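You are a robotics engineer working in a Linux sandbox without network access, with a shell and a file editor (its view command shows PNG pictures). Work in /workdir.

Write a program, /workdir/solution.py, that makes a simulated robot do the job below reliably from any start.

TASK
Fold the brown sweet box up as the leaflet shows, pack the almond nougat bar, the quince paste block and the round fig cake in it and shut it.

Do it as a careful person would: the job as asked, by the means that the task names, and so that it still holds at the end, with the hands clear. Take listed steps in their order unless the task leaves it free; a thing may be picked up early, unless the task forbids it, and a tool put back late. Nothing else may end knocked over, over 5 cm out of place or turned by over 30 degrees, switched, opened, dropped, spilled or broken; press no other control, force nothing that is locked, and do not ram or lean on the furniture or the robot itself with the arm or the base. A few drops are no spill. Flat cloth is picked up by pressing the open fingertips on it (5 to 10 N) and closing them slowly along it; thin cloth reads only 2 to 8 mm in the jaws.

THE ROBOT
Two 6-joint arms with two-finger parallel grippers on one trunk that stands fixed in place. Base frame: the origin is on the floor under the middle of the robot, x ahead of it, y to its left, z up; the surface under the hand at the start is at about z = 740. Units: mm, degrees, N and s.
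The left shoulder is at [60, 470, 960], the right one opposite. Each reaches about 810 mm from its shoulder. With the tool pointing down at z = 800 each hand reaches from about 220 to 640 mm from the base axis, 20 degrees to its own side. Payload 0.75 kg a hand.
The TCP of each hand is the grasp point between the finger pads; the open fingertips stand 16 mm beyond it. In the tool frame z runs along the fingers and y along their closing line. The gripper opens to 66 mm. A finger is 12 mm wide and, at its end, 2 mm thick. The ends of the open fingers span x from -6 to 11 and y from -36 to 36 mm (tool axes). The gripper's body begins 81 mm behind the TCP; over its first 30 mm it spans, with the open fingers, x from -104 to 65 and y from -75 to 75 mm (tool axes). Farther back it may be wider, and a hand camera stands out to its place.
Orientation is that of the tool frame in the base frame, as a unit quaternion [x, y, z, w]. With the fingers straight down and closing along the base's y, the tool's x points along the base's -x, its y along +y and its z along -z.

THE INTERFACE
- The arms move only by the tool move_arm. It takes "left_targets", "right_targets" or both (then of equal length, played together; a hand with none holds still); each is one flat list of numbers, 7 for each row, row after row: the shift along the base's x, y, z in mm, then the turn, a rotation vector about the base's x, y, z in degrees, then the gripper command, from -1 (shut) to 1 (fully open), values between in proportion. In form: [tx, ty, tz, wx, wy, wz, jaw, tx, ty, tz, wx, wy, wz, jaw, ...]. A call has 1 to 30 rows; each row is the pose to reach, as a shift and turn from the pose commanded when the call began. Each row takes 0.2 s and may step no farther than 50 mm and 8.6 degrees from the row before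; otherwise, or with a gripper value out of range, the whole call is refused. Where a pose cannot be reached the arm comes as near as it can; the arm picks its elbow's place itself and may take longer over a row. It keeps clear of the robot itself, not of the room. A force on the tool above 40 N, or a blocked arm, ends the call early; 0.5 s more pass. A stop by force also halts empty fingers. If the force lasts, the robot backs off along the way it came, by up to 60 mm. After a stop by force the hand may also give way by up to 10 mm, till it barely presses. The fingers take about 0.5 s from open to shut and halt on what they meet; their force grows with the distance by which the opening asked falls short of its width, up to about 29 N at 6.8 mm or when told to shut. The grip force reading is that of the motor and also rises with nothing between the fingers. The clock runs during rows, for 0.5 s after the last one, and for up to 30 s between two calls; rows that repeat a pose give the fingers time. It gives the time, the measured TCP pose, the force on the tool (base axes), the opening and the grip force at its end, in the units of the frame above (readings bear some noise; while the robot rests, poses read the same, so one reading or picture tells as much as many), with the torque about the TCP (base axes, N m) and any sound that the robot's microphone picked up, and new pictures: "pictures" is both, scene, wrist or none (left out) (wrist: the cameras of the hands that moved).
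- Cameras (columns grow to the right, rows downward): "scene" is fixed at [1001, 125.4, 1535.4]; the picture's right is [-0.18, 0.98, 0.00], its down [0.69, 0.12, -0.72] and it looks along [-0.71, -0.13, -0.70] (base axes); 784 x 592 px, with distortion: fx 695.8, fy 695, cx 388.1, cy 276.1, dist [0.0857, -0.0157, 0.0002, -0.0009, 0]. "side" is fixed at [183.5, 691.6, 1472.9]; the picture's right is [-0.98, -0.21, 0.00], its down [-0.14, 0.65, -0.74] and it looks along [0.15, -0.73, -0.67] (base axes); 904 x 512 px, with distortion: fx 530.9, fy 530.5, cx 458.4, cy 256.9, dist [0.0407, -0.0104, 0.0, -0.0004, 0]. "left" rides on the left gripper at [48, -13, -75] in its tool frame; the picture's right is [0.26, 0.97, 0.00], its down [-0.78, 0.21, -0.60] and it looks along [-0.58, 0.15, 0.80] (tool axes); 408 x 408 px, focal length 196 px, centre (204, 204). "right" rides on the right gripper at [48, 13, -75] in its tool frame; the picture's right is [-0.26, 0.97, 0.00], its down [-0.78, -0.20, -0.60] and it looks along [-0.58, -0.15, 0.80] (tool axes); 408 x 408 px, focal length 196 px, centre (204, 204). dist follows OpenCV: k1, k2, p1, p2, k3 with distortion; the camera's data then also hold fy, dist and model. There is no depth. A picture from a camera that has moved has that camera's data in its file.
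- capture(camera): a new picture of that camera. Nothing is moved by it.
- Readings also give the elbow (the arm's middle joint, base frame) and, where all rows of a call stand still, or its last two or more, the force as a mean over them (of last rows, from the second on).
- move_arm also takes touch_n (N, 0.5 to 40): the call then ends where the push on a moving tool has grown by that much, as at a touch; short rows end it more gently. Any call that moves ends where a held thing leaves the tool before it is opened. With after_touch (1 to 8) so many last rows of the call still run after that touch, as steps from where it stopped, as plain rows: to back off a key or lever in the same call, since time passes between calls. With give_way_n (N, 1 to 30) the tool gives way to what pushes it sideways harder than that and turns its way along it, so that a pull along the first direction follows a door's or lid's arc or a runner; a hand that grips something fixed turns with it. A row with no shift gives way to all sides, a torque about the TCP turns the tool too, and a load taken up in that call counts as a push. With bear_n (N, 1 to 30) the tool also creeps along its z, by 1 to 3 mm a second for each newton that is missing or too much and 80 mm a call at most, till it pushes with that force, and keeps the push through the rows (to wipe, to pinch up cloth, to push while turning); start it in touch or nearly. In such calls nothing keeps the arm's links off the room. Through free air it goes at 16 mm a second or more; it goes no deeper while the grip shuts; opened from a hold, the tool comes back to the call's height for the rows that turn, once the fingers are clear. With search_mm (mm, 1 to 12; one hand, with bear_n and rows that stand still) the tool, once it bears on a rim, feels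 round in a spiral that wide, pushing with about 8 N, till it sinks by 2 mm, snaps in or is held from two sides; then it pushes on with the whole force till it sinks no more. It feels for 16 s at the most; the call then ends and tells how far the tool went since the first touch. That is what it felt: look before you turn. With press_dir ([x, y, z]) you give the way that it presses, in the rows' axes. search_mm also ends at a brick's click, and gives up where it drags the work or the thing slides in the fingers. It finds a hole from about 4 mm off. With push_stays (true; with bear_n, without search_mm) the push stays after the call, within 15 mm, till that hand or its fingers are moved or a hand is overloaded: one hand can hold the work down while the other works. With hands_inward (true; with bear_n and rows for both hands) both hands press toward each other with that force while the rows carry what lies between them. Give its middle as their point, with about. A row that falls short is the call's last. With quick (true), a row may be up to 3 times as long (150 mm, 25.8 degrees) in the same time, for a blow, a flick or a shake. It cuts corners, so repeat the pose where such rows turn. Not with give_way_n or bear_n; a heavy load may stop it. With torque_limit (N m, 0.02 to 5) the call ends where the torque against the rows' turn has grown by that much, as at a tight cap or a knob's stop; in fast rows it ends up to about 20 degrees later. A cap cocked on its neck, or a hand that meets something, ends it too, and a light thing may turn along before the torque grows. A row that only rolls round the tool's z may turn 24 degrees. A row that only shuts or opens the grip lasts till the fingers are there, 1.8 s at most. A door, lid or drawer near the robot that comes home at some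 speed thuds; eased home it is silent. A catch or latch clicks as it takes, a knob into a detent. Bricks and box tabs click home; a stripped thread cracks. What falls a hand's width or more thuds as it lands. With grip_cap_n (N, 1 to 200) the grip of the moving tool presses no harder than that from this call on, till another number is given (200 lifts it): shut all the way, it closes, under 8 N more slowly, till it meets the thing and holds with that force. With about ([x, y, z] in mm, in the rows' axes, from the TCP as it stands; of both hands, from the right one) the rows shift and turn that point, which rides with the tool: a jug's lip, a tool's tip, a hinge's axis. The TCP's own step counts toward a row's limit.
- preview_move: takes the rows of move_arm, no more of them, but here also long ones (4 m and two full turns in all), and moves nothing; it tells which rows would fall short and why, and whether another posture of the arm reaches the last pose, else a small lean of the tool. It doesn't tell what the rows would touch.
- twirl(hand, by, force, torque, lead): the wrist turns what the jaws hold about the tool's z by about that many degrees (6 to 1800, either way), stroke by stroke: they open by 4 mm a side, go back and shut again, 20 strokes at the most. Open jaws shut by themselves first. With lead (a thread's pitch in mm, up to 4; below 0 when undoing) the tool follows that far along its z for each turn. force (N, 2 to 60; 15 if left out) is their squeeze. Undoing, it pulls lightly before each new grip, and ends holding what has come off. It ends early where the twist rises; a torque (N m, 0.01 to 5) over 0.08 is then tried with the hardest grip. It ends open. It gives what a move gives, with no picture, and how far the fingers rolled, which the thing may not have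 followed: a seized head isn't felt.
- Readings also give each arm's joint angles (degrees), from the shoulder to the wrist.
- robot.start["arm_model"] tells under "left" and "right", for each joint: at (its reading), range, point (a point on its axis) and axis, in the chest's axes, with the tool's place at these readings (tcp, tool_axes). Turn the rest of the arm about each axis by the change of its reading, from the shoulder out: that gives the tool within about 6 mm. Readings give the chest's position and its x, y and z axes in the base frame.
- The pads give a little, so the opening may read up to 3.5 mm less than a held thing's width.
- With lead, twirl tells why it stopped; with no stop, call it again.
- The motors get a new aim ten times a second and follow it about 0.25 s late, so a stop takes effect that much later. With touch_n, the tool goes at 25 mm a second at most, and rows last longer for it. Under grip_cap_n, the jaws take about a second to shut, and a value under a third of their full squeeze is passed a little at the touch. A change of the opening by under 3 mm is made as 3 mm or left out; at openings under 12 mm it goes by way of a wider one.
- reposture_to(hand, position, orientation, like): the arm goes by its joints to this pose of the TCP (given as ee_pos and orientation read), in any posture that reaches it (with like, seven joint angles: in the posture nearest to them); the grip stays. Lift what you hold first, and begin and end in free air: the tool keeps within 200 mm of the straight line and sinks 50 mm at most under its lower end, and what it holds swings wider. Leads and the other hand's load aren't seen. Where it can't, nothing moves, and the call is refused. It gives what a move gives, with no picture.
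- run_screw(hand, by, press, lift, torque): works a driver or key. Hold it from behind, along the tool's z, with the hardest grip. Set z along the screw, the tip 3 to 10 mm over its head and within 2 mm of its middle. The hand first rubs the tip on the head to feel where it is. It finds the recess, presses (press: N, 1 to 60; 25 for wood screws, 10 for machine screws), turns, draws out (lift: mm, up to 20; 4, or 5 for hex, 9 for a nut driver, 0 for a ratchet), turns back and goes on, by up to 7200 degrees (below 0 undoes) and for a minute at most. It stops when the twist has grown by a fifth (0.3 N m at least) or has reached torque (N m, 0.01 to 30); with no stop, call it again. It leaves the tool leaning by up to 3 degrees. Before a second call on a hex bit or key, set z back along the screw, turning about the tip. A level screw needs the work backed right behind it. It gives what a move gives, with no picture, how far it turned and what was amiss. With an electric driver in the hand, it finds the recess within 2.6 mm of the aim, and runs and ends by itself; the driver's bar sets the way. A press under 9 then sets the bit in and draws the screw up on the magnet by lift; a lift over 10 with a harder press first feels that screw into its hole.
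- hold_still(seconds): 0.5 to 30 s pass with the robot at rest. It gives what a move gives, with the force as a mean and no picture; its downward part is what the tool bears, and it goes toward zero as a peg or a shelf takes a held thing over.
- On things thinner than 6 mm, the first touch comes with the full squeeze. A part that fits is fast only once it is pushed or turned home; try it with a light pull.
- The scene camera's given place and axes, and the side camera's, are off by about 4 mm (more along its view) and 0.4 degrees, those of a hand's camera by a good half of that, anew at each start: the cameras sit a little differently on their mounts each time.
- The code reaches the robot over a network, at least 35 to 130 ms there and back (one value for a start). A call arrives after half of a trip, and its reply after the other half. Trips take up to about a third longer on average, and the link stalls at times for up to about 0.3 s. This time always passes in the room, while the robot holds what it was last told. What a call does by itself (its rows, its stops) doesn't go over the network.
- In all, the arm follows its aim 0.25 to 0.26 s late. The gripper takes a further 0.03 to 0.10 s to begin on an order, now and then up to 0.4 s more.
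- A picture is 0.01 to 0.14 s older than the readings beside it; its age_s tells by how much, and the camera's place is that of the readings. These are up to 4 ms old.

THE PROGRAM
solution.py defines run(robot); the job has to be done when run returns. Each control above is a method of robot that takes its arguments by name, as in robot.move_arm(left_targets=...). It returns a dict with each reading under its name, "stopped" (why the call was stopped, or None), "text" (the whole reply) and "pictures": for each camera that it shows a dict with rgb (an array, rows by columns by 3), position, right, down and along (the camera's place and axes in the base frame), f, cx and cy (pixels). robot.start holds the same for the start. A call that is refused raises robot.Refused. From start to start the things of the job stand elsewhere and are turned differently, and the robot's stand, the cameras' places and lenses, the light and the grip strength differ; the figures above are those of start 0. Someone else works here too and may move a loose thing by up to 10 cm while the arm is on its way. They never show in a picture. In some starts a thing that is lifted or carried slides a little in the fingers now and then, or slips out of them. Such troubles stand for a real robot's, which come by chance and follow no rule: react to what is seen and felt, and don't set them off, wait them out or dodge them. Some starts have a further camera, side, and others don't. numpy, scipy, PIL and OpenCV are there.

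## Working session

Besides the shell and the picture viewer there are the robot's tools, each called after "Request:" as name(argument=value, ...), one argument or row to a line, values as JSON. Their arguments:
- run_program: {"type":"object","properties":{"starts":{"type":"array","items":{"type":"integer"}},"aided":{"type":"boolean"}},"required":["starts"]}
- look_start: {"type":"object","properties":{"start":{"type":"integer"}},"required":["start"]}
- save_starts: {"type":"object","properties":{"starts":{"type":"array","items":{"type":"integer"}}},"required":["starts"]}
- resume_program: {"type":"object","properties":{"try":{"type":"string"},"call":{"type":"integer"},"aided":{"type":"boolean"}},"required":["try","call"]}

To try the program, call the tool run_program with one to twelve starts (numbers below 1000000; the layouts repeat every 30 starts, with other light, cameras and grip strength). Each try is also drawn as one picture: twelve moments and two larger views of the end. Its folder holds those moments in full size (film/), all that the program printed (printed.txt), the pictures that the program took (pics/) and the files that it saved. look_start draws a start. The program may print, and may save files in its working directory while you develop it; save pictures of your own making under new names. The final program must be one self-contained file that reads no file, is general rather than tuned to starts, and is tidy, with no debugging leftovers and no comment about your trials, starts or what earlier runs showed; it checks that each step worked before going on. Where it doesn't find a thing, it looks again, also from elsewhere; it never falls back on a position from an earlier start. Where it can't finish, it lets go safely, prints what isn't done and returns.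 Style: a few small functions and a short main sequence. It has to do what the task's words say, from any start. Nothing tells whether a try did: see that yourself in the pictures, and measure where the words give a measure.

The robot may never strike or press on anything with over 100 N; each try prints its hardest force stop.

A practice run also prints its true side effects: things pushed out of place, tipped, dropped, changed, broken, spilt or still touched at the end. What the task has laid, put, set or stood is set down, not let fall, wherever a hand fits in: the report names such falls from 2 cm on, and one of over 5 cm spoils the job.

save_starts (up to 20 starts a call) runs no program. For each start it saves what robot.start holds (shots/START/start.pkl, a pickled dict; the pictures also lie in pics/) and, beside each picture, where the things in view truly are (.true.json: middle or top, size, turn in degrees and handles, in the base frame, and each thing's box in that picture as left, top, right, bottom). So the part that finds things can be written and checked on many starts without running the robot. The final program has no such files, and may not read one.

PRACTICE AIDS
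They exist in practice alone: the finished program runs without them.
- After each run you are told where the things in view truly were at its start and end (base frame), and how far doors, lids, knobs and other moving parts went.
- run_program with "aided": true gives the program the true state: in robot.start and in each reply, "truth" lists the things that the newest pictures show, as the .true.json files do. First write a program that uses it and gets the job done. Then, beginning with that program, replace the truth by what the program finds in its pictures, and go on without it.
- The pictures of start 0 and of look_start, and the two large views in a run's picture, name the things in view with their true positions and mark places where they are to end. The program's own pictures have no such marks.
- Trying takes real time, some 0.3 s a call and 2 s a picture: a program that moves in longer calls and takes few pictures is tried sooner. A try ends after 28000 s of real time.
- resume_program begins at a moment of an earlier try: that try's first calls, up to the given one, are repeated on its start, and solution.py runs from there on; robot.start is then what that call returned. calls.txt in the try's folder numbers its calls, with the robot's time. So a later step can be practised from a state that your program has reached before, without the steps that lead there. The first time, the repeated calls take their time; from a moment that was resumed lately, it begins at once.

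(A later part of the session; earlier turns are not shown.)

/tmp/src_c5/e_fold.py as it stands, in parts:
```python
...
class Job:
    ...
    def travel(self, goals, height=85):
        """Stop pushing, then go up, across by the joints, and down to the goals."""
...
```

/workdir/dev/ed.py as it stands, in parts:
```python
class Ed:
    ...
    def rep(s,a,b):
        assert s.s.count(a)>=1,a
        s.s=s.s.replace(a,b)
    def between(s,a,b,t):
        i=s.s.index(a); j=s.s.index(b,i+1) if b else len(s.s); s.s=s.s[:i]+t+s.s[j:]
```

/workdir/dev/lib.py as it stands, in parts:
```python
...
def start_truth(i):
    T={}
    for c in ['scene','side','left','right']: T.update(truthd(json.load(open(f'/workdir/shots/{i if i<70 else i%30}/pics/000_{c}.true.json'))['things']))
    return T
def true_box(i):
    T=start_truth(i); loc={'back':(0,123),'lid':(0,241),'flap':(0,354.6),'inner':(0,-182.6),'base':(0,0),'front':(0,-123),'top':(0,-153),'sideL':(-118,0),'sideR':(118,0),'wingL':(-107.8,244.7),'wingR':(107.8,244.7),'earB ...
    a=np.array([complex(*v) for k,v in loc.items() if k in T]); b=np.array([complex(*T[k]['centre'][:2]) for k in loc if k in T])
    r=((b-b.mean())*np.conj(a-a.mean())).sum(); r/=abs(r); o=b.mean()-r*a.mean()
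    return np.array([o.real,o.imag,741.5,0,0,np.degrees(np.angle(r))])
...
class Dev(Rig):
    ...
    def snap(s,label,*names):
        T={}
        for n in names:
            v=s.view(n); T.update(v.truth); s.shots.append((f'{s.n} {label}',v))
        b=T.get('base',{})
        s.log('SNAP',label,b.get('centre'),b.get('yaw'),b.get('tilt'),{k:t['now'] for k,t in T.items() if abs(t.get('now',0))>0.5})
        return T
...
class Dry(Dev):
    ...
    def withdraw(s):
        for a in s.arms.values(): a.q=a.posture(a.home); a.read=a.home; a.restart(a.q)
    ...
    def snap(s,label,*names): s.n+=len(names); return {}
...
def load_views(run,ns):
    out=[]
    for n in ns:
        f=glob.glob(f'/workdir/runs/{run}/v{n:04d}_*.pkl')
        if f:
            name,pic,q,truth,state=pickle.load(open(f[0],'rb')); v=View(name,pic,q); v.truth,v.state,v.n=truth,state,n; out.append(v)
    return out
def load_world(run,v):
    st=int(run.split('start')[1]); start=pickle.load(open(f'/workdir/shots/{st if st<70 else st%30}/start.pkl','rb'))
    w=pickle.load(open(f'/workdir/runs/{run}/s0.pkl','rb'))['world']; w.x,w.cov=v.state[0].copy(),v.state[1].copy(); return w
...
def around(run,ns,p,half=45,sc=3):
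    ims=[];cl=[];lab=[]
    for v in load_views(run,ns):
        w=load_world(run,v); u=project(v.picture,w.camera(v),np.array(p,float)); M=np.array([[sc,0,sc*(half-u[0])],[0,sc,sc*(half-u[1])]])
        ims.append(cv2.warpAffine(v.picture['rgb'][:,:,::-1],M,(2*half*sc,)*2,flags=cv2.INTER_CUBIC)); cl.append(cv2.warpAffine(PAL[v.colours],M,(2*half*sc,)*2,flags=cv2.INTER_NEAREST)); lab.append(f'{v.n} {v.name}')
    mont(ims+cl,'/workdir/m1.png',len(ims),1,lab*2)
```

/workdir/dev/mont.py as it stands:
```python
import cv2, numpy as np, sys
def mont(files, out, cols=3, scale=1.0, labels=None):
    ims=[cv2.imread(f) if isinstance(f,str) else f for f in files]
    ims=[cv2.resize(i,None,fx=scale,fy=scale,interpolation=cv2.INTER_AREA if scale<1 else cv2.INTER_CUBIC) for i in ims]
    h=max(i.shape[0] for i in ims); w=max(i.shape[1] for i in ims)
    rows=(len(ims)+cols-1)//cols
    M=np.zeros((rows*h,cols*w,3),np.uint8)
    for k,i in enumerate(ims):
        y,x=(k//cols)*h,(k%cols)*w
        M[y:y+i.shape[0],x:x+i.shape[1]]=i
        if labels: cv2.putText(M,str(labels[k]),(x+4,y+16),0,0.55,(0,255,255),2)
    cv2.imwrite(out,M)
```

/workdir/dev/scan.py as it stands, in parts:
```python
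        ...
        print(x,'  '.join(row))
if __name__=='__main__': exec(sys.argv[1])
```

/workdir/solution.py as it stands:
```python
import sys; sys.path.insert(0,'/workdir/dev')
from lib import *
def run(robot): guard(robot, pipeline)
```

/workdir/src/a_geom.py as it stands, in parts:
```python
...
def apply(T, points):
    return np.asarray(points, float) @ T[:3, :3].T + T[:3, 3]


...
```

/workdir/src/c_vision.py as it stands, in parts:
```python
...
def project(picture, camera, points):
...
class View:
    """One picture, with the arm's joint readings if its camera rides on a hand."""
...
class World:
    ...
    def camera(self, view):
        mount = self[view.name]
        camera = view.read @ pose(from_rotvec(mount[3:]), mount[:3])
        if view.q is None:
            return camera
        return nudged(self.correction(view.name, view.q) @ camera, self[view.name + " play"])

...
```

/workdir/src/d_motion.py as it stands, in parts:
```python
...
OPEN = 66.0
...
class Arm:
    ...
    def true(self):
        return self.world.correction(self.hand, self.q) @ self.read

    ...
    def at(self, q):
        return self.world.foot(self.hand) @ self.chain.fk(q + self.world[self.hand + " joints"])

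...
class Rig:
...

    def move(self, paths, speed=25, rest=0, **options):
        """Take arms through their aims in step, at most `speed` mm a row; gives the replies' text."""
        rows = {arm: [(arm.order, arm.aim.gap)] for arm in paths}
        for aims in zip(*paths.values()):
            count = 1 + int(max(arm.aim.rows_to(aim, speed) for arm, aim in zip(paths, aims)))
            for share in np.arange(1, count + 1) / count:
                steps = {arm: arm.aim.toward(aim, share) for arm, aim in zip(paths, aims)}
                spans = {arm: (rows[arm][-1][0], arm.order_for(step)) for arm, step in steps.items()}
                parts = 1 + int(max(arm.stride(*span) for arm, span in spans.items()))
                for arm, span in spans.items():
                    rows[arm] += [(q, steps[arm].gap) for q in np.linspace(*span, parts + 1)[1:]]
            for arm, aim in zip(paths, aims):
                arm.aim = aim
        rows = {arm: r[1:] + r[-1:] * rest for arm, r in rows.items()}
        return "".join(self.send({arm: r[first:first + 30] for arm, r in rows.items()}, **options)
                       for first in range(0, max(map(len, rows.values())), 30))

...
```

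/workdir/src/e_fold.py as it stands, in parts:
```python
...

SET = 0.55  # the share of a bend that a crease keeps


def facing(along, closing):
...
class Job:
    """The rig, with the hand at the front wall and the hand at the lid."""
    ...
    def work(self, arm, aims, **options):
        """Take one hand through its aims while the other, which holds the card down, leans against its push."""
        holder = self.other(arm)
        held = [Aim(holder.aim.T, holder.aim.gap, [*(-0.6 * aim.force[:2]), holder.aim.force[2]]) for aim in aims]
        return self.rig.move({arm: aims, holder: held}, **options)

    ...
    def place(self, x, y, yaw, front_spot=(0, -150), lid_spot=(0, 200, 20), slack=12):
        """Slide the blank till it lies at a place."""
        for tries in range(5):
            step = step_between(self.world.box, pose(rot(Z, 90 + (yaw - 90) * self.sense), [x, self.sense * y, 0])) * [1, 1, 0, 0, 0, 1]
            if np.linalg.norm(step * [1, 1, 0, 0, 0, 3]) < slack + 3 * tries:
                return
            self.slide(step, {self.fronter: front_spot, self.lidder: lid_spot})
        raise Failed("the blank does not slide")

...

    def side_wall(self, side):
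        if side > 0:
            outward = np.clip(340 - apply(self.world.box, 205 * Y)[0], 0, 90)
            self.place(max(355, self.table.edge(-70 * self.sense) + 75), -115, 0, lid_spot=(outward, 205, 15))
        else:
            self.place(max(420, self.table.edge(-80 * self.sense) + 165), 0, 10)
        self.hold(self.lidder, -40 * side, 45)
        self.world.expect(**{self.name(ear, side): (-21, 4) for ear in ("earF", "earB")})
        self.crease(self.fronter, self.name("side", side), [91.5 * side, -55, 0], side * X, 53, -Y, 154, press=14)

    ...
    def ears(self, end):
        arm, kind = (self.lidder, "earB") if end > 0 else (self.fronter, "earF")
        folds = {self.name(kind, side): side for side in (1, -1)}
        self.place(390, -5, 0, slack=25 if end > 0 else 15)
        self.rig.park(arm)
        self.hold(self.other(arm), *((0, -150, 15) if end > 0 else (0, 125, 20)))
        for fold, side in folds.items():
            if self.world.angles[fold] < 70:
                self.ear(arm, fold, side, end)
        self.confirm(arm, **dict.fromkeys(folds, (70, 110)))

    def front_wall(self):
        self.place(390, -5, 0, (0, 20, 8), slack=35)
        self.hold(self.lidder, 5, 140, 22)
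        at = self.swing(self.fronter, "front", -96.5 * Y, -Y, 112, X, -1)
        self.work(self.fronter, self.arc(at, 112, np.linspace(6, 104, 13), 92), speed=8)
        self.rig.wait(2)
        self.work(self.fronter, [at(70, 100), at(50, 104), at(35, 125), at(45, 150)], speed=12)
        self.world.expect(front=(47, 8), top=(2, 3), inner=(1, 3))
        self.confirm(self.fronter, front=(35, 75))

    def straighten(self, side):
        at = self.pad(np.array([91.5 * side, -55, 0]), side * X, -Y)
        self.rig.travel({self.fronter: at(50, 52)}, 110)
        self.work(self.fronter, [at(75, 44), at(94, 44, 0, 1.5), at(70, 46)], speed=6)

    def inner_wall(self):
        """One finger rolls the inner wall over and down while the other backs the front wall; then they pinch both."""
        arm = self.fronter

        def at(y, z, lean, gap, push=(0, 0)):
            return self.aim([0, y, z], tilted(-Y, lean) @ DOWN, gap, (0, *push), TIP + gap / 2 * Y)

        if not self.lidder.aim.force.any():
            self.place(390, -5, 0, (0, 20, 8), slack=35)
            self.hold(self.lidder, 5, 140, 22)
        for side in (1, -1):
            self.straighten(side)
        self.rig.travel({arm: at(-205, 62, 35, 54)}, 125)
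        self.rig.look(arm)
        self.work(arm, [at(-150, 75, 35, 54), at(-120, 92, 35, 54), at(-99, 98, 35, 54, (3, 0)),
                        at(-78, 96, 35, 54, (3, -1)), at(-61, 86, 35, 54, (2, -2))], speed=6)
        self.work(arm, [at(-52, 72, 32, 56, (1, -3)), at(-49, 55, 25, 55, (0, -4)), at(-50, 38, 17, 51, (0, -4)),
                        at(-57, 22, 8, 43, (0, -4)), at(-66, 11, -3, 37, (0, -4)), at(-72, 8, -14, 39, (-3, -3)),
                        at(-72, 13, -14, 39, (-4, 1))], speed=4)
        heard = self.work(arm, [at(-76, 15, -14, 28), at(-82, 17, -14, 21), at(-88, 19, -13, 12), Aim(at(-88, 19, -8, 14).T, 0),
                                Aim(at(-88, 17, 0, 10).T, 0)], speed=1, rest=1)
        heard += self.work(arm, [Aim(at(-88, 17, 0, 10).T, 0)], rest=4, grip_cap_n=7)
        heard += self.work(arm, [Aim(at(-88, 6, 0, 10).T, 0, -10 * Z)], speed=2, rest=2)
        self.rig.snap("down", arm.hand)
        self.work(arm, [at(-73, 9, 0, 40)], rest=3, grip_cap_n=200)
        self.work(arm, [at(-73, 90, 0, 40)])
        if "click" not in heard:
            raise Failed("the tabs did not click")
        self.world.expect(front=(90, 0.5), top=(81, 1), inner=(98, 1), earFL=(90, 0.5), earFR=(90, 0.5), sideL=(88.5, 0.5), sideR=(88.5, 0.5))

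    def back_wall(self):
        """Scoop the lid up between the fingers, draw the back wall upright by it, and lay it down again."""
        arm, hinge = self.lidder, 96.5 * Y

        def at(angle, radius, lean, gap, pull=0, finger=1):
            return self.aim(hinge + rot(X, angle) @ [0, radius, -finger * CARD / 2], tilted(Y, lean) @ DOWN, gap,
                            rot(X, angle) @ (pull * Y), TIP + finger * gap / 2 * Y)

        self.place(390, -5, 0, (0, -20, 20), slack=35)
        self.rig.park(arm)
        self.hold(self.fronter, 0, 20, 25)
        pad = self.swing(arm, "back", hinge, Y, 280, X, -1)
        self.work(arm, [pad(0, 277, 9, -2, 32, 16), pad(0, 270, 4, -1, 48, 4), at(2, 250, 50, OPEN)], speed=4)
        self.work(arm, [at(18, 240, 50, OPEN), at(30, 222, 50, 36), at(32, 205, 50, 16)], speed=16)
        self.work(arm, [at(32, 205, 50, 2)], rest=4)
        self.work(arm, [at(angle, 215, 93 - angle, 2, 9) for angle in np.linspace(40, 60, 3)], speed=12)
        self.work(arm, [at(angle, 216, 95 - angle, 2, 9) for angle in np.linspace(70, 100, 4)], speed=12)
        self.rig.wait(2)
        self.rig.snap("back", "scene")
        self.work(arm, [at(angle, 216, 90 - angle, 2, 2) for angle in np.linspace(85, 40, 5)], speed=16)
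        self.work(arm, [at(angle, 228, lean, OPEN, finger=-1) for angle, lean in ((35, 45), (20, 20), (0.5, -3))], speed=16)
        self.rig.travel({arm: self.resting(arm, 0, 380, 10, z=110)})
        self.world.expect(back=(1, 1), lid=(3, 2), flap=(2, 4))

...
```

```bash
cd /workdir && cat dev/e.sh dev/t_dry.py dev/t_find.py dev/build.py dev/smoke.py; awk '/STEP 11/,/STEP 12/' runs/046_start25/log.txt | cut -c1-220 | head -50; echo; awk '/STEP 11/,/STEP 12/' runs/046_start3/log.txt | cut -c1-200 | tail -22
```

```text
#!/bin/bash
# usage: e.sh run_dir_glob [pattern] [width]
for d in /workdir/runs/$1*; do echo "== $d"; grep -E "${2:-STEP|LOOK|SNAP|FIND|Error|Fail|reach|heard|stop}" $d/log.txt | sed "s/'//g; s/\.0,/,/g; s/ w=[0-9]*\]/]/; s/  */ /g" | cut -c1-${3:-200}; done
import sys; sys.path.insert(0,'/workdir/dev')
from lib import *
import warnings; warnings.simplefilter("ignore")
off=eval(sys.argv[1])
for i in sys.argv[2:]: dry_all(int(i),off[:2],*off[2:])
import sys; sys.path.insert(0,'/workdir/dev')
from lib import *
def prism(outline,h): return [np.array([(x,y,z) for x,y in outline for z in(-h/2,h/2)],float)]
S={'almond nougat bar':(prism(both_sides([(57.5,-21),(57.5,21)]),20),[0,-1,-1,1,-1,-1],180),'quince paste block':(prism(both_sides([(37.5,-24),(37.5,24)]),22),[0,-1,-1,0,1,-1],180),'round fig cake':(prism([(27*np.cos(a),27*np.sin(a)) for a in np.arange(16)*np.pi/8],22),[0,-1,-1,.3,-1,1.5],1)}
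cams=sys.argv[1].split(','); t0=time.time(); R={k:[] for k in list(S)+['blank']}
for i in range(70):
    s=pickle.load(open(f'shots/{i}/start.pkl','rb')); T=start_truth(i); b=true_box(i)
    w=World({h:Chain(s,h) for h in HANDS}); V=[View(n,s['pictures'][n]) for n in cams]
    parts=[np.c_[p[3],np.zeros(len(p[3]))]-[0,82,0] for p in PANELS.values()]
    c,yaw,f=w.match(V,parts,[0,-1,1,-.5,0,-1],np.array([450,0,743.]),350,range(0,360,5),8)
    o=c-rot(Z,yaw)@[0,82,0]; e=np.linalg.norm((o-b[:3])[:2]); ey=(yaw-b[5]+180)%360-180
    w.reset(w.part['box'],[*o[:2],741.5,0,0,yaw],[8,8,.3,.05,.05,2.5]); w.observe(V); d=(w['box']-b+180)%360-180
    R['blank'].append((i,f,e,ey,np.hypot(*d[:2]),d[5]))
    for k,(parts,likes,sym) in S.items():
        c,yaw,f0=w.match(V,parts,likes,np.array([450,0,751.]),720,range(0,sym,15),5)
        c,yaw,f=w.match(V,parts,likes,c,20,range(0,sym,5),2)
        R[k].append((i,f,np.linalg.norm((c-T[k]['centre'])[:2]),(yaw-T[k]['yaw']+90)%180-90 if sym>1 else 0,f0))
for k,r in R.items():
    r=np.array(r); bad=(r[:,2]>22)|(np.abs(r[:,3])>15)
    print(k,'fit pct',np.percentile(r[~bad,1]*100,[0,5,20,50]),'err',np.percentile(np.abs(r[~bad,2:]),[50,100],axis=0).T.tolist() and np.percentile(np.abs(r[~bad,2:]),[50,100],axis=0).T.ravel(),'bad',[(int(x[0]),round(float(x[1]),2),round(x[2]),round(x[3])) for x in r[bad]])
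print(time.time()-t0)
import glob,re,sys
s=''.join(open(f).read().rstrip('\n')+'\n\n\n' for f in sorted(glob.glob('/workdir/src/[a-y]_*.py')))
s=''.join(l for l in s.splitlines(True) if 'rig.snap(' not in l and 'view.tally' not in l).rstrip('\n')+'\n'
open('/workdir/'+(sys.argv[1] if len(sys.argv)>1 else 'solution.py'),'w').write(s); print(s.count('\n'),'lines')
"""runs /workdir/solution.py on a fake robot (ideal arms, start pictures) for N calls"""
import sys,os,pickle,copy; sys.path.insert(0,'/workdir/dev')
from lib import *
class Done(BaseException): pass
class Fake:
    class Refused(Exception): pass
    def __init__(s,i,N):
        s.start=pickle.load(open(f'/workdir/shots/{i}/start.pkl','rb')); s.ch={h:Chain(s.start,h) for h in HANDS}; s.q={h:np.array(s.start[h+'_joint angles'])[Chain.JOINTS] for h in HANDS}; s.w={h:66 for h in HANDS}; s.n=0; s.N=N; s.cap=200
    def reply(s):
        s.n+=1
        if s.n>s.N: raise Done
        r={k:v for k,v in s.start.items() if k!='pictures'}; r.update(stopped=None,text='heard: click, click',time_s=s.n)
        for h in HANDS:
            T=s.ch[h].fk(s.q[h]); r[h+'_ee_pos']=T[:3,3]; r[h+'_orientation']=Rotation.from_matrix(T[:3,:3]).as_quat(); r[h+'_joint angles']=np.insert(s.q[h],2,0); r[h+'_grip_width']=s.w[h]
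        return r
    def move_arm(s,left_targets=None,right_targets=None,grip_cap_n=None):
        s.cap=grip_cap_n or s.cap
        for h,t in zip(HANDS,(left_targets,right_targets)):
            if t:
                R=np.reshape(t,(-1,7)); T0=s.ch[h].fk(s.q[h]); P=T0; assert 0<len(R)<=30
                for r in R:
                    T=nudged(T0,r[:6]); d=step_between(P,T); assert np.linalg.norm(d[:3])<50 and np.linalg.norm(d[3:])<8.6; P=T
                    q=s.ch[h].ik(T,s.q[h]); s.q[h]=s.q[h] if q is None else q
                s.w[h]=max((r[6]+1)*33,46*(s.cap<6))
        return s.reply()
    def reposture_to(s,hand,position,orientation,like=None):
        json.dumps([position,orientation,like]); s.q[hand]=s.ch[hand].ik(pose(Rotation.from_quat(orientation).as_matrix(),position),np.array(like)[Chain.JOINTS]); return s.reply()
    def hold_still(s,seconds): return s.reply()
    def capture(s,camera): return dict(s.reply(),pictures={camera:s.start['pictures'][camera]})
os.makedirs('/tmp/smoke',exist_ok=True); os.chdir('/tmp/smoke'); ns={}; exec(compile(open('/workdir/solution.py').read(),'solution.py','exec'),ns)
f=Fake(int(sys.argv[2]) if len(sys.argv)>2 else 2,int(sys.argv[1]) if len(sys.argv)>1 else 70)
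try: ns['run'](f); print('returned after',f.n)
except Done: print('smoke ok',f.n)
[257 t=510.7 w=649] STEP 11 raising the back wall
[258 t=517.1 w=653]   l 29 tip [-45.4 394.9 171.4] miss [-0.2  2.  -0.9] w 64.1 0.1 F [ 3.4 -1.2  0.6] q5 33  
[259 t=521.9 w=657]   r 21 tip [-0.1 25.1 72.4] miss [-0.1  0.1  0.1] w 49.1 0.1 F [0.4 0.7 1.5] q5 49  
[262 t=521.9 w=659] LOOK box [403.4 -10.8   3.1] err [ 0.5 -2.7 -0. ] 
[263 t=523.9 w=660]   r 3 tip [-1.2 26.  14.8] miss [-1.2  1.1  0.5] w 49.1 0.1 F [0.  0.6 1.1] q5 43  
[264 t=525.8 w=662]   r 7 tip [-0.7 25.2  2.7] miss [-0.7  0.2 -1.1] w 49.1 0.1 F [ 4.1  5.1 25.4] q5 42  
[266 t=525.8 w=664] LOOK box [403.3 -10.8   3.1] err [ 0.4 -2.6 -0. ] 
[267 t=529.2 w=668]   l 11 tip [  0.5 351.4  15.5] miss [-0.4 -0.8  1.3] w 64.1 0.0 F [0.6 0.7 0.5] q5 29  
[268 t=533.6 w=674]   l 19 tip [ -6.  344.5  10.8] miss [ 2.6 -0.2  2.1] w 65.2 3.9 F [-5.6 11.5 10. ] q5 27  
[268 t=533.6 w=674]   r 19 tip [-0.6 25.2  2.7] miss [-0.8  0.2 -1.1] w 49.1 0.0 F [ 2.2 -4.1 22.6] q5 42
[269 t=537.6 w=680]   l 17 tip [  0.  327.2  32. ] miss [ 0.   2.  -0.5] w 64.3 0.1 F [ 1.9  0.7 -2.6] q5 54  
[269 t=537.6 w=680]   r 17 tip [-0.7 25.1  2.6] miss [-0.8  0.1 -1.2] w 49.1 0.0 F [ 3.2  4.5 24.7] q5 42
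[270 t=540.0 w=683]   l 9 tip [  0.1 267.7 112.5] miss [ 0.1  1.7 -0.9] w 16.2 0.3 F [-3.1  2.2  0.3] q5 54  
[270 t=540.0 w=683]   r 9 tip [-0.7 25.1  2.6] miss [-0.8  0.1 -1.2] w 49.1 0.0 F [ 1.8  4.4 24.6] q5 42
[271 t=541.6 w=685]   l 5 tip [  0.2 269.1 109.2] miss [ 0.2 -1.4  1.1] w 2.1 33.0 F [ 1.7 -1.7  0.8] q5 54  
[271 t=541.6 w=685]   r 5 tip [-0.7 25.1  2.6] miss [-0.8  0.1 -1.2] w 49.1 0.2 F [ 2.3  4.  24.6] q5 42
[272 t=543.2 w=687]   l 13 tip [ -0.6 262.  121.3] miss [0. 0. 0.] w 1.8 33.2 F [-0.5 -1.2 -1.4] q5 51 stopped in row 3 (left hand): the held thing left the tool; the commanded pose is now the measured one 
[272 t=543.2 w=687]   r 13 tip [-0.9 25.1  3. ] miss [0. 0. 0.] w 49.1 0.1 F [-1.1 -1.5  3. ] q5 43
[272 t=543.2 w=687] Failed While raising the back wall: stopped in row 3 (left hand): the held thing left the tool; the commanded pose is now the measured one.
[274 t=543.2 w=689] SNAP failed [403.0, -8.0, 741.0] 3.0 0 {'flap': 1.2, 'lid': 9.4, 'sideL': 90.2, 'sideR': 89.8, 'earBL': 88.1, 'earBR': 84.7, 'back': 28.9, 'inner': 98.3, 'front': 89.5, 'top': 80.8}
[275 t=544.6 w=690]   l 3 tip [ -0.2 262.7 120.7] miss [ 0.4  0.6 -0.6] w 16.9 0.8 F [ 1.1  0.1 -1.1] q5 56  
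[276 t=546.0 w=692]   l 4 tip [ -1.1 262.  145.2] miss [-0.5 -0.1 -3.1] w 32.1 0.9 F [-1.1  0.1 -3. ] q5 57  
[277 t=547.1 w=694]   r 3 tip [-0.  25.3  3.7] miss [0.9 0.2 0.7] w 64.3 0.2 F [-0.1 -0.8  0.8] q5 42  
[278 t=549.3 w=696]   r 8 tip [ -1.3  24.8 146.1] miss [-0.4 -0.4 -2.4] w 64.1 0.1 F [-0.2  0.3 -1.3] q5 44  
[282 t=553.5 w=702] LOOK box [391.5 -31.1   7.1] err [ 1.3 -9.3  0.5] front=98/89.5 top=80/80.8 inner=98/98.3 back=2/5.7 flap=-5/1.0 sideR=90/? earFR=90/? earBR=80/84.1 wingR=5/0.1 sideL=90/90.2 earFL=98/? earBL=88/87.9 
[283 t=556.6 w=704]   l 6 tip [ -2.5 415.1 172.3] miss [0.5 0.4 0.1] w 65.9 0.0 F [-0.7  1.  -1.8] q5 63  
[284 t=561.4 w=707]   r 21 tip [-2.9 24.5 69.6] miss [-2.9 -0.5 -2.8] w 51.1 0.1 F [-1.5 -1.8  1.3] q5 47  
[287 t=561.4 w=710] LOOK box [391.1 -24.5   6.6] err [ 1.  -2.7  0. ] flap=-6/1.0
[288 t=563.3 w=711]   r 3 tip [ 0.8 24.2 14.2] miss [ 0.8 -0.8 -0.1] w 51.1 0.1 F [-2.5 -2.9  1.5] q5 41  
[289 t=565.3 w=713]   r 7 tip [ 1.4 25.3  2.8] miss [ 1.4  0.3 -1. ] w 50.7 0.0 F [ 5.   3.8 23. ] q5 40  
[291 t=565.3 w=715] LOOK box [391.2 -24.3   6.6] err [ 1.  -2.6  0.1] flap=-6/1.0
[292 t=568.6 w=718]   l 11 tip [  1.4 350.6  15.1] miss [ 0.5 -1.6  0.9] w 65.9 0.1 F [-0.2 -0.4  1.5] q5 25  
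[293 t=573.1 w=725]   l 19 tip [ -6.8 343.1  10.9] miss [ 1.8 -1.6  2.2] w 65.9 0.8 F [-5.   9.6 11.5] q5 23  
[293 t=573.1 w=725]   r 19 tip [ 1.2 25.1  2.7] miss [ 1.4  0.3 -1.2] w 50.5 0.0 F [ 5.2 -1.9 21.5] q5 41
[294 t=577.1 w=730]   l 17 tip [  0.5 324.6  32.4] miss [ 0.5 -0.6 -0.1] w 65.9 0.1 F [ 3.5 -0.5 -2.1] q5 51  
[294 t=577.1 w=730]   r 17 tip [ 1.2 24.9  2.6] miss [ 1.3  0.1 -1.3] w 50.5 0.0 F [ 4.7  6.9 24.5] q5 41
[295 t=579.5 w=734]   l 9 tip [ -0.5 267.3 112. ] miss [-0.5  1.3 -1.5] w 16.2 0.1 F [-3.   1.9  1. ] q5 49  
[295 t=579.5 w=734]   r 9 tip [ 1.2 24.9  2.7] miss [ 1.3  0.1 -1.2] w 50.7 0.2 F [ 4.8  7.9 23.7] q5 41
[296 t=581.1 w=736]   l 5 tip [  0.7 269.5 108.1] miss [ 0.7 -1.  -0. ] w 2.2 32.5 F [ 2.1 -1.2  0.6] q5 49  
[296 t=581.1 w=736]   r 5 tip [ 1.2 24.9  2.6] miss [ 1.3  0.1 -1.3] w 50.7 0.1 F [ 4.7  6.1 25.4] q5 41
[297 t=582.9 w=738]   l 13 tip [ -4.2 260.5 124.9] miss [0. 0. 0.] w 2.0 32.7 F [-0.9 -0.2 -0.6] q5 45 stopped in row 4 (left hand): the held thing left the tool; the commanded pose is now the measured one 
[297 t=582.9 w=738]   r 13 tip [-1.  26.2  3.1] miss [0. 0. 0.] w 50.7 0.2 F [-0.8 -1.1  4. ] q5 41
[297 t=582.9 w=738] Failed While raising the back wall: stopped in row 4 (left hand): the held thing left the tool; the commanded pose is now the measured one.
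[299 t=582.9 w=740] SNAP failed [388.0, -21.0, 741.0] 7.0 0 {'flap': 1.0, 'lid': 6.6, 'sideR': 89.4, 'sideL': 90.2, 'earBL': 87.9, 'earBR': 84.6, 'back': 32.5, 'inner': 98.3, 'front': 89.5, 'top': 80.8}
[300 t=584.3 w=742]   l 3 tip [ -4.2 260.7 125. ] miss [-0.1  0.2  0.1] w 16.9 0.5 F [ 0.  -0.4  0.8] q5 51  
[301 t=585.4 w=743]   l 3 tip [ -3.8 260.7 145.8] miss [ 0.4  0.2 -2.5] w 32.1 0.6 F [-1.5 -0.5 -3.4] q5 52  
[302 t=586.6 w=745]   r 3 tip [ 0.7 26.4  3.6] miss [1.7 0.2 0.4] w 65.9 0.2 F [ 2.3  2.1 -0.5] q5 40  
[303 t=588.8 w=747]   r 8 tip [ -2.   24.2 147. ] miss [-0.9 -2.1 -1.5] w 65.8 0.1 F [-0.4 -0.4 -3.1] q5 43  
[307 t=593.0 w=754] LOOK box [382.9 -38.9   8.6] err [ 1.3 -3.7  0. ] front=90/89.5 top=80/80.8 inner=98/98.3 back=5/6.7 lid=2/-0.3 flap=-12/0.9 sideR=90/? earFR=90/? earBR=80/84.0 sideL=90/90.2 earFL=98/? earBL=88/87.8
[308 t=599.5 w=757]   r 23 tip [ -1.8 -13.6  14. ] miss [-2.6  1.3  0.1] w 50.8 0.1 F [1.3 0.7 1.6] q5 37  

[246 t=478.6 w=597] LOOK box [403.4  -5.3   4.1] err [4.  0.4 0. ] 
[247 t=482.1 w=601]   l 11 tip [  0.8 351.7  16.8] miss [-0.1 -0.5  2.6] w 64.0 0.0 F [ 0.6 -0.4  0.2] q5 28  
[248 t=486.6 w=607]   l 19 tip [ -8.  344.6   8.8] miss [ 0.6 -0.1  0.1] w 65.1 3.0 F [-4.1  9.6  8.8] q5 25  
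[248 t=486.6 w=607]   r 19 tip [ 0.3 25.2  3.2] miss [ 0.4  0.1 -0.6] w 48.8 0.0 F [ 2.2 -2.7 20.5] q5 44
[249 t=490.7 w=613]   l 17 tip [  0.7 326.2  32.5] miss [ 0.7  1.1 -0.1] w 64.0 0.3 F [ 3.3  0.8 -3.5] q5 54  
[249 t=490.7 w=613]   r 17 tip [ 0.3 25.2  3.3] miss [ 0.4  0.1 -0.5] w 48.8 0.1 F [ 3.6  5.4 27.8] q5 44
[250 t=493.1 w=616]   l 9 tip [ -1.1 268.8 109.6] miss [-1.1  2.8 -3.9] w 16.8 0.4 F [-2.5  2.4  0.4] q5 53  
[250 t=493.1 w=616]   r 9 tip [ 0.3 25.2  3.3] miss [ 0.4  0.1 -0.5] w 48.8 0.1 F [ 2.5  5.7 25.9] q5 44
[251 t=494.8 w=618]   l 5 tip [ -0.6 271.5 104.7] miss [-0.6  1.  -3.4] w 3.5 5.2 F [ 0.2  0.3 -0.1] q5 54  
[251 t=494.8 w=618]   r 5 tip [ 0.3 25.2  3.3] miss [ 0.4  0.1 -0.5] w 48.8 0.1 F [ 1.3  4.4 25.6] q5 44
[252 t=498.1 w=623]   l 13 tip [ -2.  206.  184.9] miss [-2.   1.5 -1.1] w 2.3 26.0 F [-7.2  1.2 -5.3] q5 50  
[252 t=498.1 w=623]   r 13 tip [ 0.3 25.   3.4] miss [ 0.4 -0.  -0.4] w 48.8 0.1 F [ 2.8  7.4 25.3] q5 44
[253 t=501.9 w=629]   l 16 tip [ -0.5  60.  213.9] miss [-0.5  0.5  1. ] w 3.5 8.1 F [ -7.1  10.7 -10.1] q5 53  
[253 t=501.9 w=629]   r 16 tip [ 0.1 24.8  3.3] miss [ 0.2 -0.2 -0.6] w 48.8 0.0 F [ 1.3  1.2 22.8] q5 44
[255 t=504.6 w=634] SNAP back [399.0, -6.0, 741.0] 4.0 0 {'back': 90.5, 'lid': 11.4, 'sideR': 89.3, 'sideL': 90.0, 'earBR': 90.0, 'earBL': 90.0, 'inner': 98.5, 'front': 89.5, 'top': 80.6}
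[256 t=508.8 w=641]   l 17 tip [ -0.7 262.6 139.2] miss [-0.7  0.3  0.8] w 2.7 4.3 F [-0.6 -0.5  0.6] q5 50  
[256 t=508.8 w=641]   r 17 tip [ 0.3 24.8  3.2] miss [ 0.4 -0.2 -0.7] w 48.8 0.1 F [ 2.7  3.4 23.8] q5 44
[257 t=512.3 w=645]   l 14 tip [ -1.3 357.1   5.6] miss [-1.3 -0.4  0.3] w 65.9 0.0 F [-2.6  2.   1. ] q5 36  
[257 t=512.3 w=645]   r 14 tip [ 0.3 24.8  3.2] miss [ 0.4 -0.2 -0.7] w 48.8 0.2 F [ 0.   0.7 25.5] q5 44
[258 t=517.7 w=651]   l 24 tip [  0.7 374.8 110.9] miss [ 0.7  0.2 -0.1] w 51.9 0.1 F [ 2.9 -1.3  0.1] q5 37  
[258 t=517.7 w=651] MARK s11 call 258
[258 t=517.7 w=651] STEP 12 folding the far wing
```

```bash
cd /workdir && cp -r src /tmp/src_c7a && cat dev/ed.py && python - <<'EOF'
import sys; sys.path.insert(0,'dev')
from ed import Ed
with Ed('src/d_motion.py') as e:
    e.rep('def move(self, paths, speed=25, rest=0, **options):','def move(self, paths, speed=25, rest=0, batch=30, **options):')
    e.rep('at most `speed` mm a row; gives','at most `speed` mm a row and `batch` rows a call; gives')
    e.rep('r[first:first + 30]','r[first:first + batch]')
    e.rep('max(map(len, rows.values())), 30))','max(map(len, rows.values())), batch))')
with Ed('src/e_fold.py') as e:
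    e.between('        self.work(arm, [at(32, 205, 50, 2)], rest=4)','        self.work(arm, [at(angle, 228, lean, OPEN',
'''        self.work(arm, [at(32, 205, 50, 0)], rest=6, grip_cap_n=14)
        self.work(arm, [at(angle, 216, 94 - angle, 0, 9) for angle in np.linspace(40, 100, 7)], speed=11, batch=1)
        self.rig.snap("back", "scene")
        self.work(arm, [at(99, 216, -5, 14)], rest=3, grip_cap_n=200)
        self.work(arm, [at(angle, 216, 90 - angle, 14) for angle in np.linspace(85, 40, 5)], speed=16)
''')
EOF
sed -n '/def back_wall/,/def hold_lid/p' src/e_fold.py; grep "MARK s10" runs/046_*/log.txt; cat solution.py
```

```text
class Ed:
    def __init__(s,p): s.p='/workdir/'+p; s.s=open(s.p).read()
    def __enter__(s): return s
    def __exit__(s,t,*a):
        if t is None: open(s.p,'w').write(s.s)
    def rep(s,a,b):
        assert s.s.count(a)>=1,a
        s.s=s.s.replace(a,b)
    def between(s,a,b,t):
        i=s.s.index(a); j=s.s.index(b,i+1) if b else len(s.s); s.s=s.s[:i]+t+s.s[j:]
    def back_wall(self):
        """Scoop the lid up between the fingers, draw the back wall upright by it, and lay it down again."""
        arm, hinge = self.lidder, 96.5 * Y

        def at(angle, radius, lean, gap, pull=0, finger=1):
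            return self.aim(hinge + rot(X, angle) @ [0, radius, -finger * CARD / 2], tilted(Y, lean) @ DOWN, gap,
                            rot(X, angle) @ (pull * Y), TIP + finger * gap / 2 * Y)

        self.place(390, -5, 0, (0, -20, 20), slack=35)
        self.rig.park(arm)
        self.hold(self.fronter, 0, 20, 25)
        pad = self.swing(arm, "back", hinge, Y, 280, X, -1)
        self.work(arm, [pad(0, 277, 9, -2, 32, 16), pad(0, 270, 4, -1, 48, 4), at(2, 250, 50, OPEN)], speed=4)
        self.work(arm, [at(18, 240, 50, OPEN), at(30, 222, 50, 36), at(32, 205, 50, 16)], speed=16)
        self.work(arm, [at(32, 205, 50, 0)], rest=6, grip_cap_n=14)
        self.work(arm, [at(angle, 216, 94 - angle, 0, 9) for angle in np.linspace(40, 100, 7)], speed=11, batch=1)
        self.rig.snap("back", "scene")
        self.work(arm, [at(99, 216, -5, 14)], rest=3, grip_cap_n=200)
        self.work(arm, [at(angle, 216, 90 - angle, 14) for angle in np.linspace(85, 40, 5)], speed=16)
        self.work(arm, [at(angle, 228, lean, OPEN, finger=-1) for angle, lean in ((35, 45), (20, 20), (0.5, -3))], speed=16)
        self.rig.travel({arm: self.resting(arm, 0, 380, 10, z=110)})
        self.world.expect(back=(1, 1), lid=(3, 2), flap=(2, 4))

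    def hold_lid(self, side):
runs/046_start0/log.txt:[251 t=483.7 w=596] MARK s10 call 251
runs/046_start25/log.txt:[257 t=510.7 w=649] MARK s10 call 257
runs/046_start29/log.txt:[318 t=556.4 w=678] MARK s10 call 318
runs/046_start3/log.txt:[237 t=463.1 w=581] MARK s10 call 237
runs/046_start4/log.txt:[211 t=415.1 w=523] MARK s10 call 211
runs/046_start9/log.txt:[251 t=470.0 w=594] MARK s10 call 251
import sys; sys.path.insert(0,'/workdir/dev')
from lib import *
def run(robot): guard(robot, pipeline)
```

```bash
cd /workdir && sed -i 's/rest=6, grip_cap_n=14/rest=6, grip_cap_n=11/' src/e_fold.py && nproc && cat > dev/t_reach.py <<'EOF'
"""for each step: how far the box may lie from its place (each way) before a pose is out of reach"""
import os; os.environ['OMP_NUM_THREADS']=os.environ['OPENBLAS_NUM_THREADS']='1'
import sys; sys.path.insert(0,'/workdir/dev')
from lib import *
from multiprocessing import Pool
class Quick(Dry):
    def send(s,rows,**o):
        for a,r in rows.items():
            for q,gap in r:
                m=np.minimum(q-a.chain.limits[:,0],a.chain.limits[:,1]-q)-[2,2,2,4,4,4]; m=np.r_[m,q[4]-6]
                if m.min()<s.worst[0]: s.worst=(m.min(),a.hand[0],int(m.argmin()),apply(inv(s.world.box)@a.chain.fk(q),TIP).round().tolist())
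            a.q=a.order=q; a.read=a.chain.fk(q); a.width=gap
        return 'click'
    def look(s,*a,**k): return 0
STEPS={'far':('side_wall',1),'near':('side_wall',-1),'earF':('ears',-1),'earB':('ears',1),'front':('front_wall',),'inner':('inner_wall',),'back':('back_wall',),'wingF':('wing',1),'wingN':('wing',-1),'flap':('flap',),'shut':('shut',)}
class Rb: start=pickle.load(open('/workdir/shots/0/start.pkl','rb'))
class Tb:
    def __init__(s,e): s.e=e
    def edge(s,y): return s.e
def trial(step,off,edge,flip=0):
    os.chdir('/tmp'); g=Quick(Rb); g.worst=(99,); g.withdraw(); g.world.x[:6]=362+off[0],off[1],741.5,0,0,off[2]+180*flip
    j=Job(g,Tb(edge)); info=[None]
    def place(x,y,yaw,*a,slack=12,**k):
        info[0]=(x,y,yaw,slack); g.world.x[[0,1,5]]=x+off[0],j.sense*(y+off[1]),90+(yaw+off[2]-90)*j.sense
    j.place=place; j.confirm=lambda *a,**k:None; j.feel_edge=lambda a:None
    try: getattr(j,STEPS[step][0])(*STEPS[step][1:])
    except Failed as e: return (-9,str(e)[4:]),info[0]
    return g.worst,info[0]
def way(a):
    step,k,sg,edge=a
    for d in range(0,49,8):
        off=np.zeros(3); off[k]=sg*d/(3 if k==2 else 1); w,info=trial(step,off,edge)
        if w[0]<0: return step,info,f"{'+-'[sg<0]}{'xyw'[k]}{d}:{w[1:]}"
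    return step,info,''
if __name__=='__main__':
    edge=int(sys.argv[1]); S=sys.argv[2:] or list(STEPS)
    with Pool(os.cpu_count()) as p: R=p.map(way,[(s,k,sg,edge) for s in S for k in range(3) for sg in(1,-1)],1)
    for i,s in enumerate(S): print(s,R[6*i][1],*['\n     '+r[2] for r in R[6*i:6*i+6] if r[2]])
EOF
time python dev/t_reach.py 200
```

```text
2
far (355, -115, 0, 12)
near (420, 0, 10, 12)
earF (390, -5, 0, 15) 
     +x48:('right hand cannot reach [505. -67. 778.]',) 
     +y48:('right hand cannot reach [457. -19. 778.]',)
earB (390, -5, 0, 25) 
     +x24:('left hand cannot reach [487.  44. 792.]',) 
     -y24:('left hand cannot reach [463.  20. 792.]',) 
     -w32:('left hand cannot reach [471.  30. 792.]',)
front (390, -5, 0, 35)
inner (390, -5, 0, 35) 
     +x32:('right hand has no way to [520. -57. 805.]',) 
     +y48:('right hand has no way to [488.  -9. 805.]',) 
     +w24:('right hand has no way to [494. -42. 805.]',)
back (390, -5, 0, 35) 
     +x32:('left hand cannot reach [424.  54. 970.]',) 
     -y32:('left hand cannot reach [392.  22. 970.]',)
wingF (360, -140, 0, 12) 
     -w32:('left hand has no way to [520. 117. 772.]',)
wingN (400, -235, -10, 12) 
     +w32:('l', 5, [-108.0, 278.0, 7.0]) 
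     -w40:('left hand has no way to [550. 114. 868.]',)
flap (400, -235, -10, 12) 
     -w32:('left hand has no way to [527.  95. 771.]',)
shut None
real	0m52.924s
user	1m43.521s
sys	0m0.079s
```

```bash
cd /workdir && python - <<'EOF'
import sys; sys.path.insert(0,'dev')
from ed import Ed
with Ed('src/e_fold.py') as e:
    e.rep('self.place(390, -5, 0, slack=25 if end > 0 else 15)','self.place(*MIDWAY, slack=24 if end > 0 else 12)')
    e.rep('self.place(390, -5, 0, (0, 20, 8), slack=35)','self.place(*MIDWAY, (0, 20, 8), slack=26)')
    e.rep('self.place(390, -5, 0, (0, -20, 20), slack=35)','self.place(*MIDWAY, (0, -20, 20), slack=28)')
    e.rep('SET = 0.55  # the share of a bend that a crease keeps\n','SET = 0.55  # the share of a bend that a crease keeps\nMIDWAY = 378, 0, 0  # the box\'s x, y and yaw where both hands reach all of it\n')
    e.rep('''        self.rig.travel({self.fronter: at(50, 52)}, 110)
        self.work(self.fronter, [at(75, 44), at(94, 44, 0, 1.5), at(70, 46)], speed=6)''','''        self.rig.travel({self.fronter: at(60, 50, lean=9)}, 100)
        self.work(self.fronter, [at(75, 44, lean=9), at(94, 44, 0, 1.5), at(70, 46, lean=9)], speed=6)''')
EOF
time python dev/t_reach.py 200 earF earB front inner back; time python dev/t_dry.py -24,0,11 2;  python dev/t_dry.py 0,0,11 2
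```

```text
earF (378, 0, 0, 12)
earB (378, 0, 0, 24) 
     +x40:('left hand cannot reach [491.  49. 792.]',) 
     -y40:('left hand cannot reach [451.   9. 792.]',)
front (378, 0, 0, 26)
inner (378, 0, 0, 26)
back (378, 0, 0, 28) 
     -y40:('left hand cannot reach [380.  19. 970.]',)

== 2 edge 118.0 138.0;dry 95 raising the near side wall r [-120.  -53.   18.] q [ 64.  36.  94. -10.  50. -17.] {'rplat': 16}
dry 96 raising the near side wall r [-106.  -42.   15.] q [  53.   30.  115.   68.   16. -119.] {'rq5': 11, 'rplat': 14}
dry 97 raising the near side wall r [-75. -42.  69.] q [ 54.  25. 108.  23.  22. -71.] {'rplat': 22}
dry 127 turning in the front ears r [-101. -132.   22.] q [ 60.  26. 112.  -0.  41. 162.] {'rplat': 5}
dry 128 turning in the front ears r [-101. -132.   22.] q [ 60.  26. 112.  -0.  41. 162.] {'rplat': 22}
dry 150 turning in the back ears l [-101.  132.   22.] q [ 60.  26. 112.  -0.  41. 162.] {'lplat': 5}
dry 151 turning in the back ears l [-101.  132.   22.] q [ 60.  26. 112.  -0.  41. 162.] {'lplat': 22}
dry 185 rolling in the inner wall r [-87. -45.  53.] q [ 62.  25. 112.  11.  20. -42.] {'rplat': 14}
dry ok 244

== 2 edge 118.0 138.0;dry ok 244
real	0m28.680s
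user	0m55.965s
sys	0m0.103s

real	0m15.447s
user	0m15.543s
sys	0m0.104s
```

```bash
cd /workdir && python - <<'EOF'
import sys; sys.path.insert(0,'dev')
from ed import Ed
with Ed('src/e_fold.py') as e:
    e.rep('slack=24 if end','slack=18 if end')
    e.rep('slack=26)','slack=24)')
    e.rep('slack=28)','slack=26)')
    e.rep('MIDWAY = 378, 0, 0','MIDWAY = 388, 5, 0')
    e.rep('< slack + 3 * tries','< max(slack, 12 + 2 * tries)')
EOF
time python dev/t_reach.py 200 earF earB inner back; python dev/t_reach.py 290 far near wingF wingN flap; cat > /tmp/a.py <<'EOF'
import sys; sys.path.insert(0,'/workdir/dev')
from lib import *
T=start_truth(8); p=T['quince paste block']['centre']
ns=sorted(int(f.split('/v')[-1][:4]) for f in glob.glob('/workdir/runs/046_start8/v*_*.pkl') if 'left' not in f)
ns=[n for n in ns if n>38][:9]; print(ns)
around('046_start8',ns,p,30,3)
for v in load_views('046_start8',ns):
    w=load_world('046_start8',v); t=T['quince paste block']; P=np.array([np.array(p)+rot(Z,t['yaw'])@[x,y,11] for x in np.linspace(-30,30,9) for y in np.linspace(-18,18,7)])
    u=project(v.picture,w.camera(v),P).round().astype(int); ok=(u>0).all(1)&(u<v.colours.shape[::-1]).all(1); u=u[ok]
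    if len(u): print(v.name,np.percentile(v.picture['rgb'][u[:,1],u[:,0]],[20,50,80],axis=0).round().tolist(),[np.median(v.channels[k][u[:,1],u[:,0]]).round(2) for k in(0,1)])
EOF
python /tmp/a.py
```

```text
earF (388, 5, 0, 12) 
     +x40:('r', 1, [68.0, -53.0, 32.0]) 
     +y40:('right hand cannot reach [455. -17. 778.]',)
earB (388, 5, 0, 18) 
     +x32:('l', 1, [78.0, 45.0, 46.0]) 
     -y32:('l', 1, [78.0, 45.0, 46.0]) 
     -w48:('l', 1, [75.0, 41.0, 46.0])
inner (388, 5, 0, 24) 
     +w40:('r', 1, [87.0, -42.0, 112.0])
back (388, 5, 0, 26) 
     +x48:('left hand cannot reach [438.  64. 970.]',) 
     -y40:('left hand cannot reach [390.  24. 970.]',)
far (365, -115, 0, 12)
near (455, 0, 10, 12)
wingF (360, -140, 0, 12) 
     -w32:('left hand has no way to [520. 117. 772.]',)
wingN (402, -235, -10, 12) 
     +w32:('l', 5, [-108.0, 278.0, 7.0]) 
     -w40:('left hand has no way to [552. 114. 868.]',)
flap (402, -235, -10, 12) 
     -w32:('left hand has no way to [529.  95. 771.]',)
[39, 40, 41, 44, 45, 47, 50, 51, 53]
scene [[240.0, 201.0, 137.0], [245.0, 203.0, 145.0], [254.0, 222.0, 175.0]] [np.float32(0.17), np.float32(0.31)]
side [[241.0, 194.0, 122.0], [248.0, 196.0, 131.0], [251.0, 215.0, 165.0]] [np.float32(0.21), np.float32(0.37)]
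right [[231.0, 218.0, 204.0], [235.0, 224.0, 211.0], [240.0, 230.0, 217.0]] [np.float32(0.05), np.float32(0.06)]
scene [[239.0, 201.0, 137.0], [244.0, 203.0, 144.0], [254.0, 220.0, 174.0]] [np.float32(0.17), np.float32(0.31)]
side [[241.0, 194.0, 122.0], [248.0, 195.0, 131.0], [250.0, 211.0, 162.0]] [np.float32(0.2), np.float32(0.37)]
scene [[239.0, 201.0, 138.0], [244.0, 204.0, 145.0], [254.0, 221.0, 175.0]] [np.float32(0.16), np.float32(0.31)]
side [[241.0, 194.0, 122.0], [247.0, 195.0, 130.0], [250.0, 212.0, 160.0]] [np.float32(0.21), np.float32(0.37)]
real	0m24.807s
user	0m47.860s
sys	0m0.094s
```

View /workdir/m1.png

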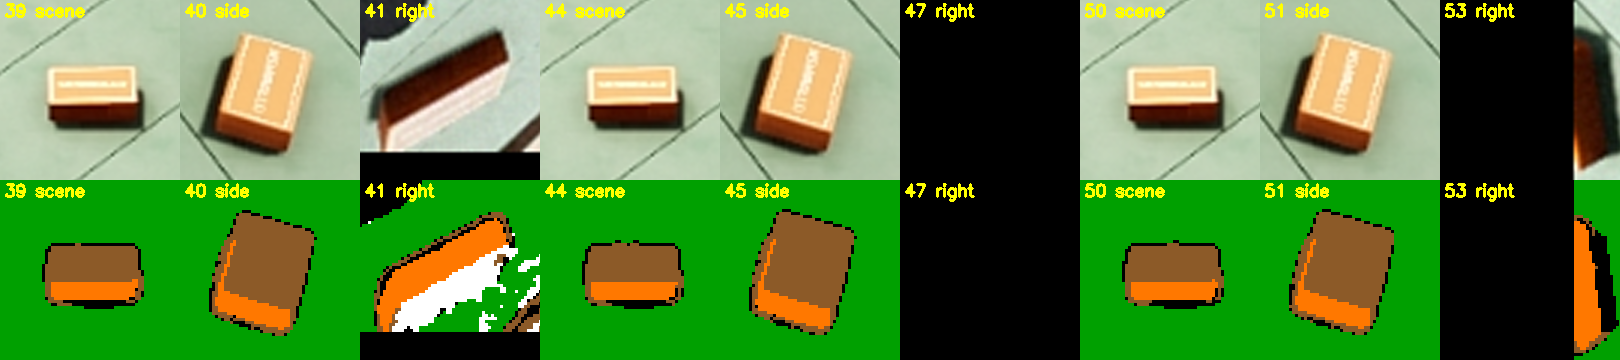

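```bash
cd /workdir && cat > /tmp/a.py <<'EOF'
import sys; sys.path.insert(0,'/workdir/dev')
from lib import *
R=[]
for i in range(70):
    s=pickle.load(open(f'shots/{i}/start.pkl','rb')); T=start_truth(i); b=true_box(i)
    for n in s['pictures']:
        v=View(n,s['pictures'][n]); seen={t['name'] for t in json.load(open(f'shots/{i}/pics/000_{n}.true.json'))['things']}
        for kind,(name,hx,hy,hz) in enumerate([('quince paste block',25,14,11),('lid',60,60,1),('almond nougat bar',40,10,10),('round fig cake',14,14,11)]):
            if name!='lid' and name not in seen: continue
            if n in HANDS and name!='lid': continue
            t=T[name]; P=np.array([np.array(t['centre'])+rot(Z,t.get('yaw',0))@[x,y,hz] for x in np.linspace(-hx,hx,9) for y in np.linspace(-hy,hy,7)])
            u=project(v.picture,v.read,P).round().astype(int); ok=(u>0).all(1)&(u<v.colours.shape[::-1]).all(1)
            if ok.all(): R.append((i,list(s['pictures']).index(n),kind,*[np.median(v.channels[k][u[:,1],u[:,0]]) for k in(0,1,3)],np.bincount(v.colours[u[:,1],u[:,0]]).argmax()))
R=np.array(R); im=np.full((600,1400,3),255,np.uint8)
for r in R:
    c=[(0,120,255),(40,60,90),(150,150,150),(200,0,160)][int(r[2])]
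    if r[5]<60: continue
    cv2.circle(im,(int(100+r[3]*900),int(450-r[4]*500)),3,c,-1); cv2.circle(im,(int(800+r[3]*900),int(590-r[5]*2.2)),3,c,-1)
for k in range(0,7): cv2.line(im,(100+90*k,0),(100+90*k,600),(220,220,220)); cv2.line(im,(800+90*k,0),(800+90*k,600),(220,220,220))
for k in range(-2,9): cv2.line(im,(0,450-50*k),(700,450-50*k),(220,220,220) if k else (0,0,0))
for k in range(0,6): cv2.line(im,(750,590-110*k),(1400,590-110*k),(220,220,220))
cv2.imwrite('m1.png',im)
q=R[(R[:,2]==0)&(R[:,6]!=ORANGE)&(R[:,5]>80)]; print(np.array2string(q,precision=2))
EOF
python /tmp/a.py
```

```text
Traceback (most recent call last):
  File "/tmp/a.py", line 11, in <module>
    t=T[name]; P=np.array([np.array(t['centre'])+rot(Z,t.get('yaw',0))@[x,y,hz] for x in np.linspace(-hx,hx,9) for y in np.linspace(-hy,hy,7)])
      ~^^^^^^
KeyError: 'lid'
```

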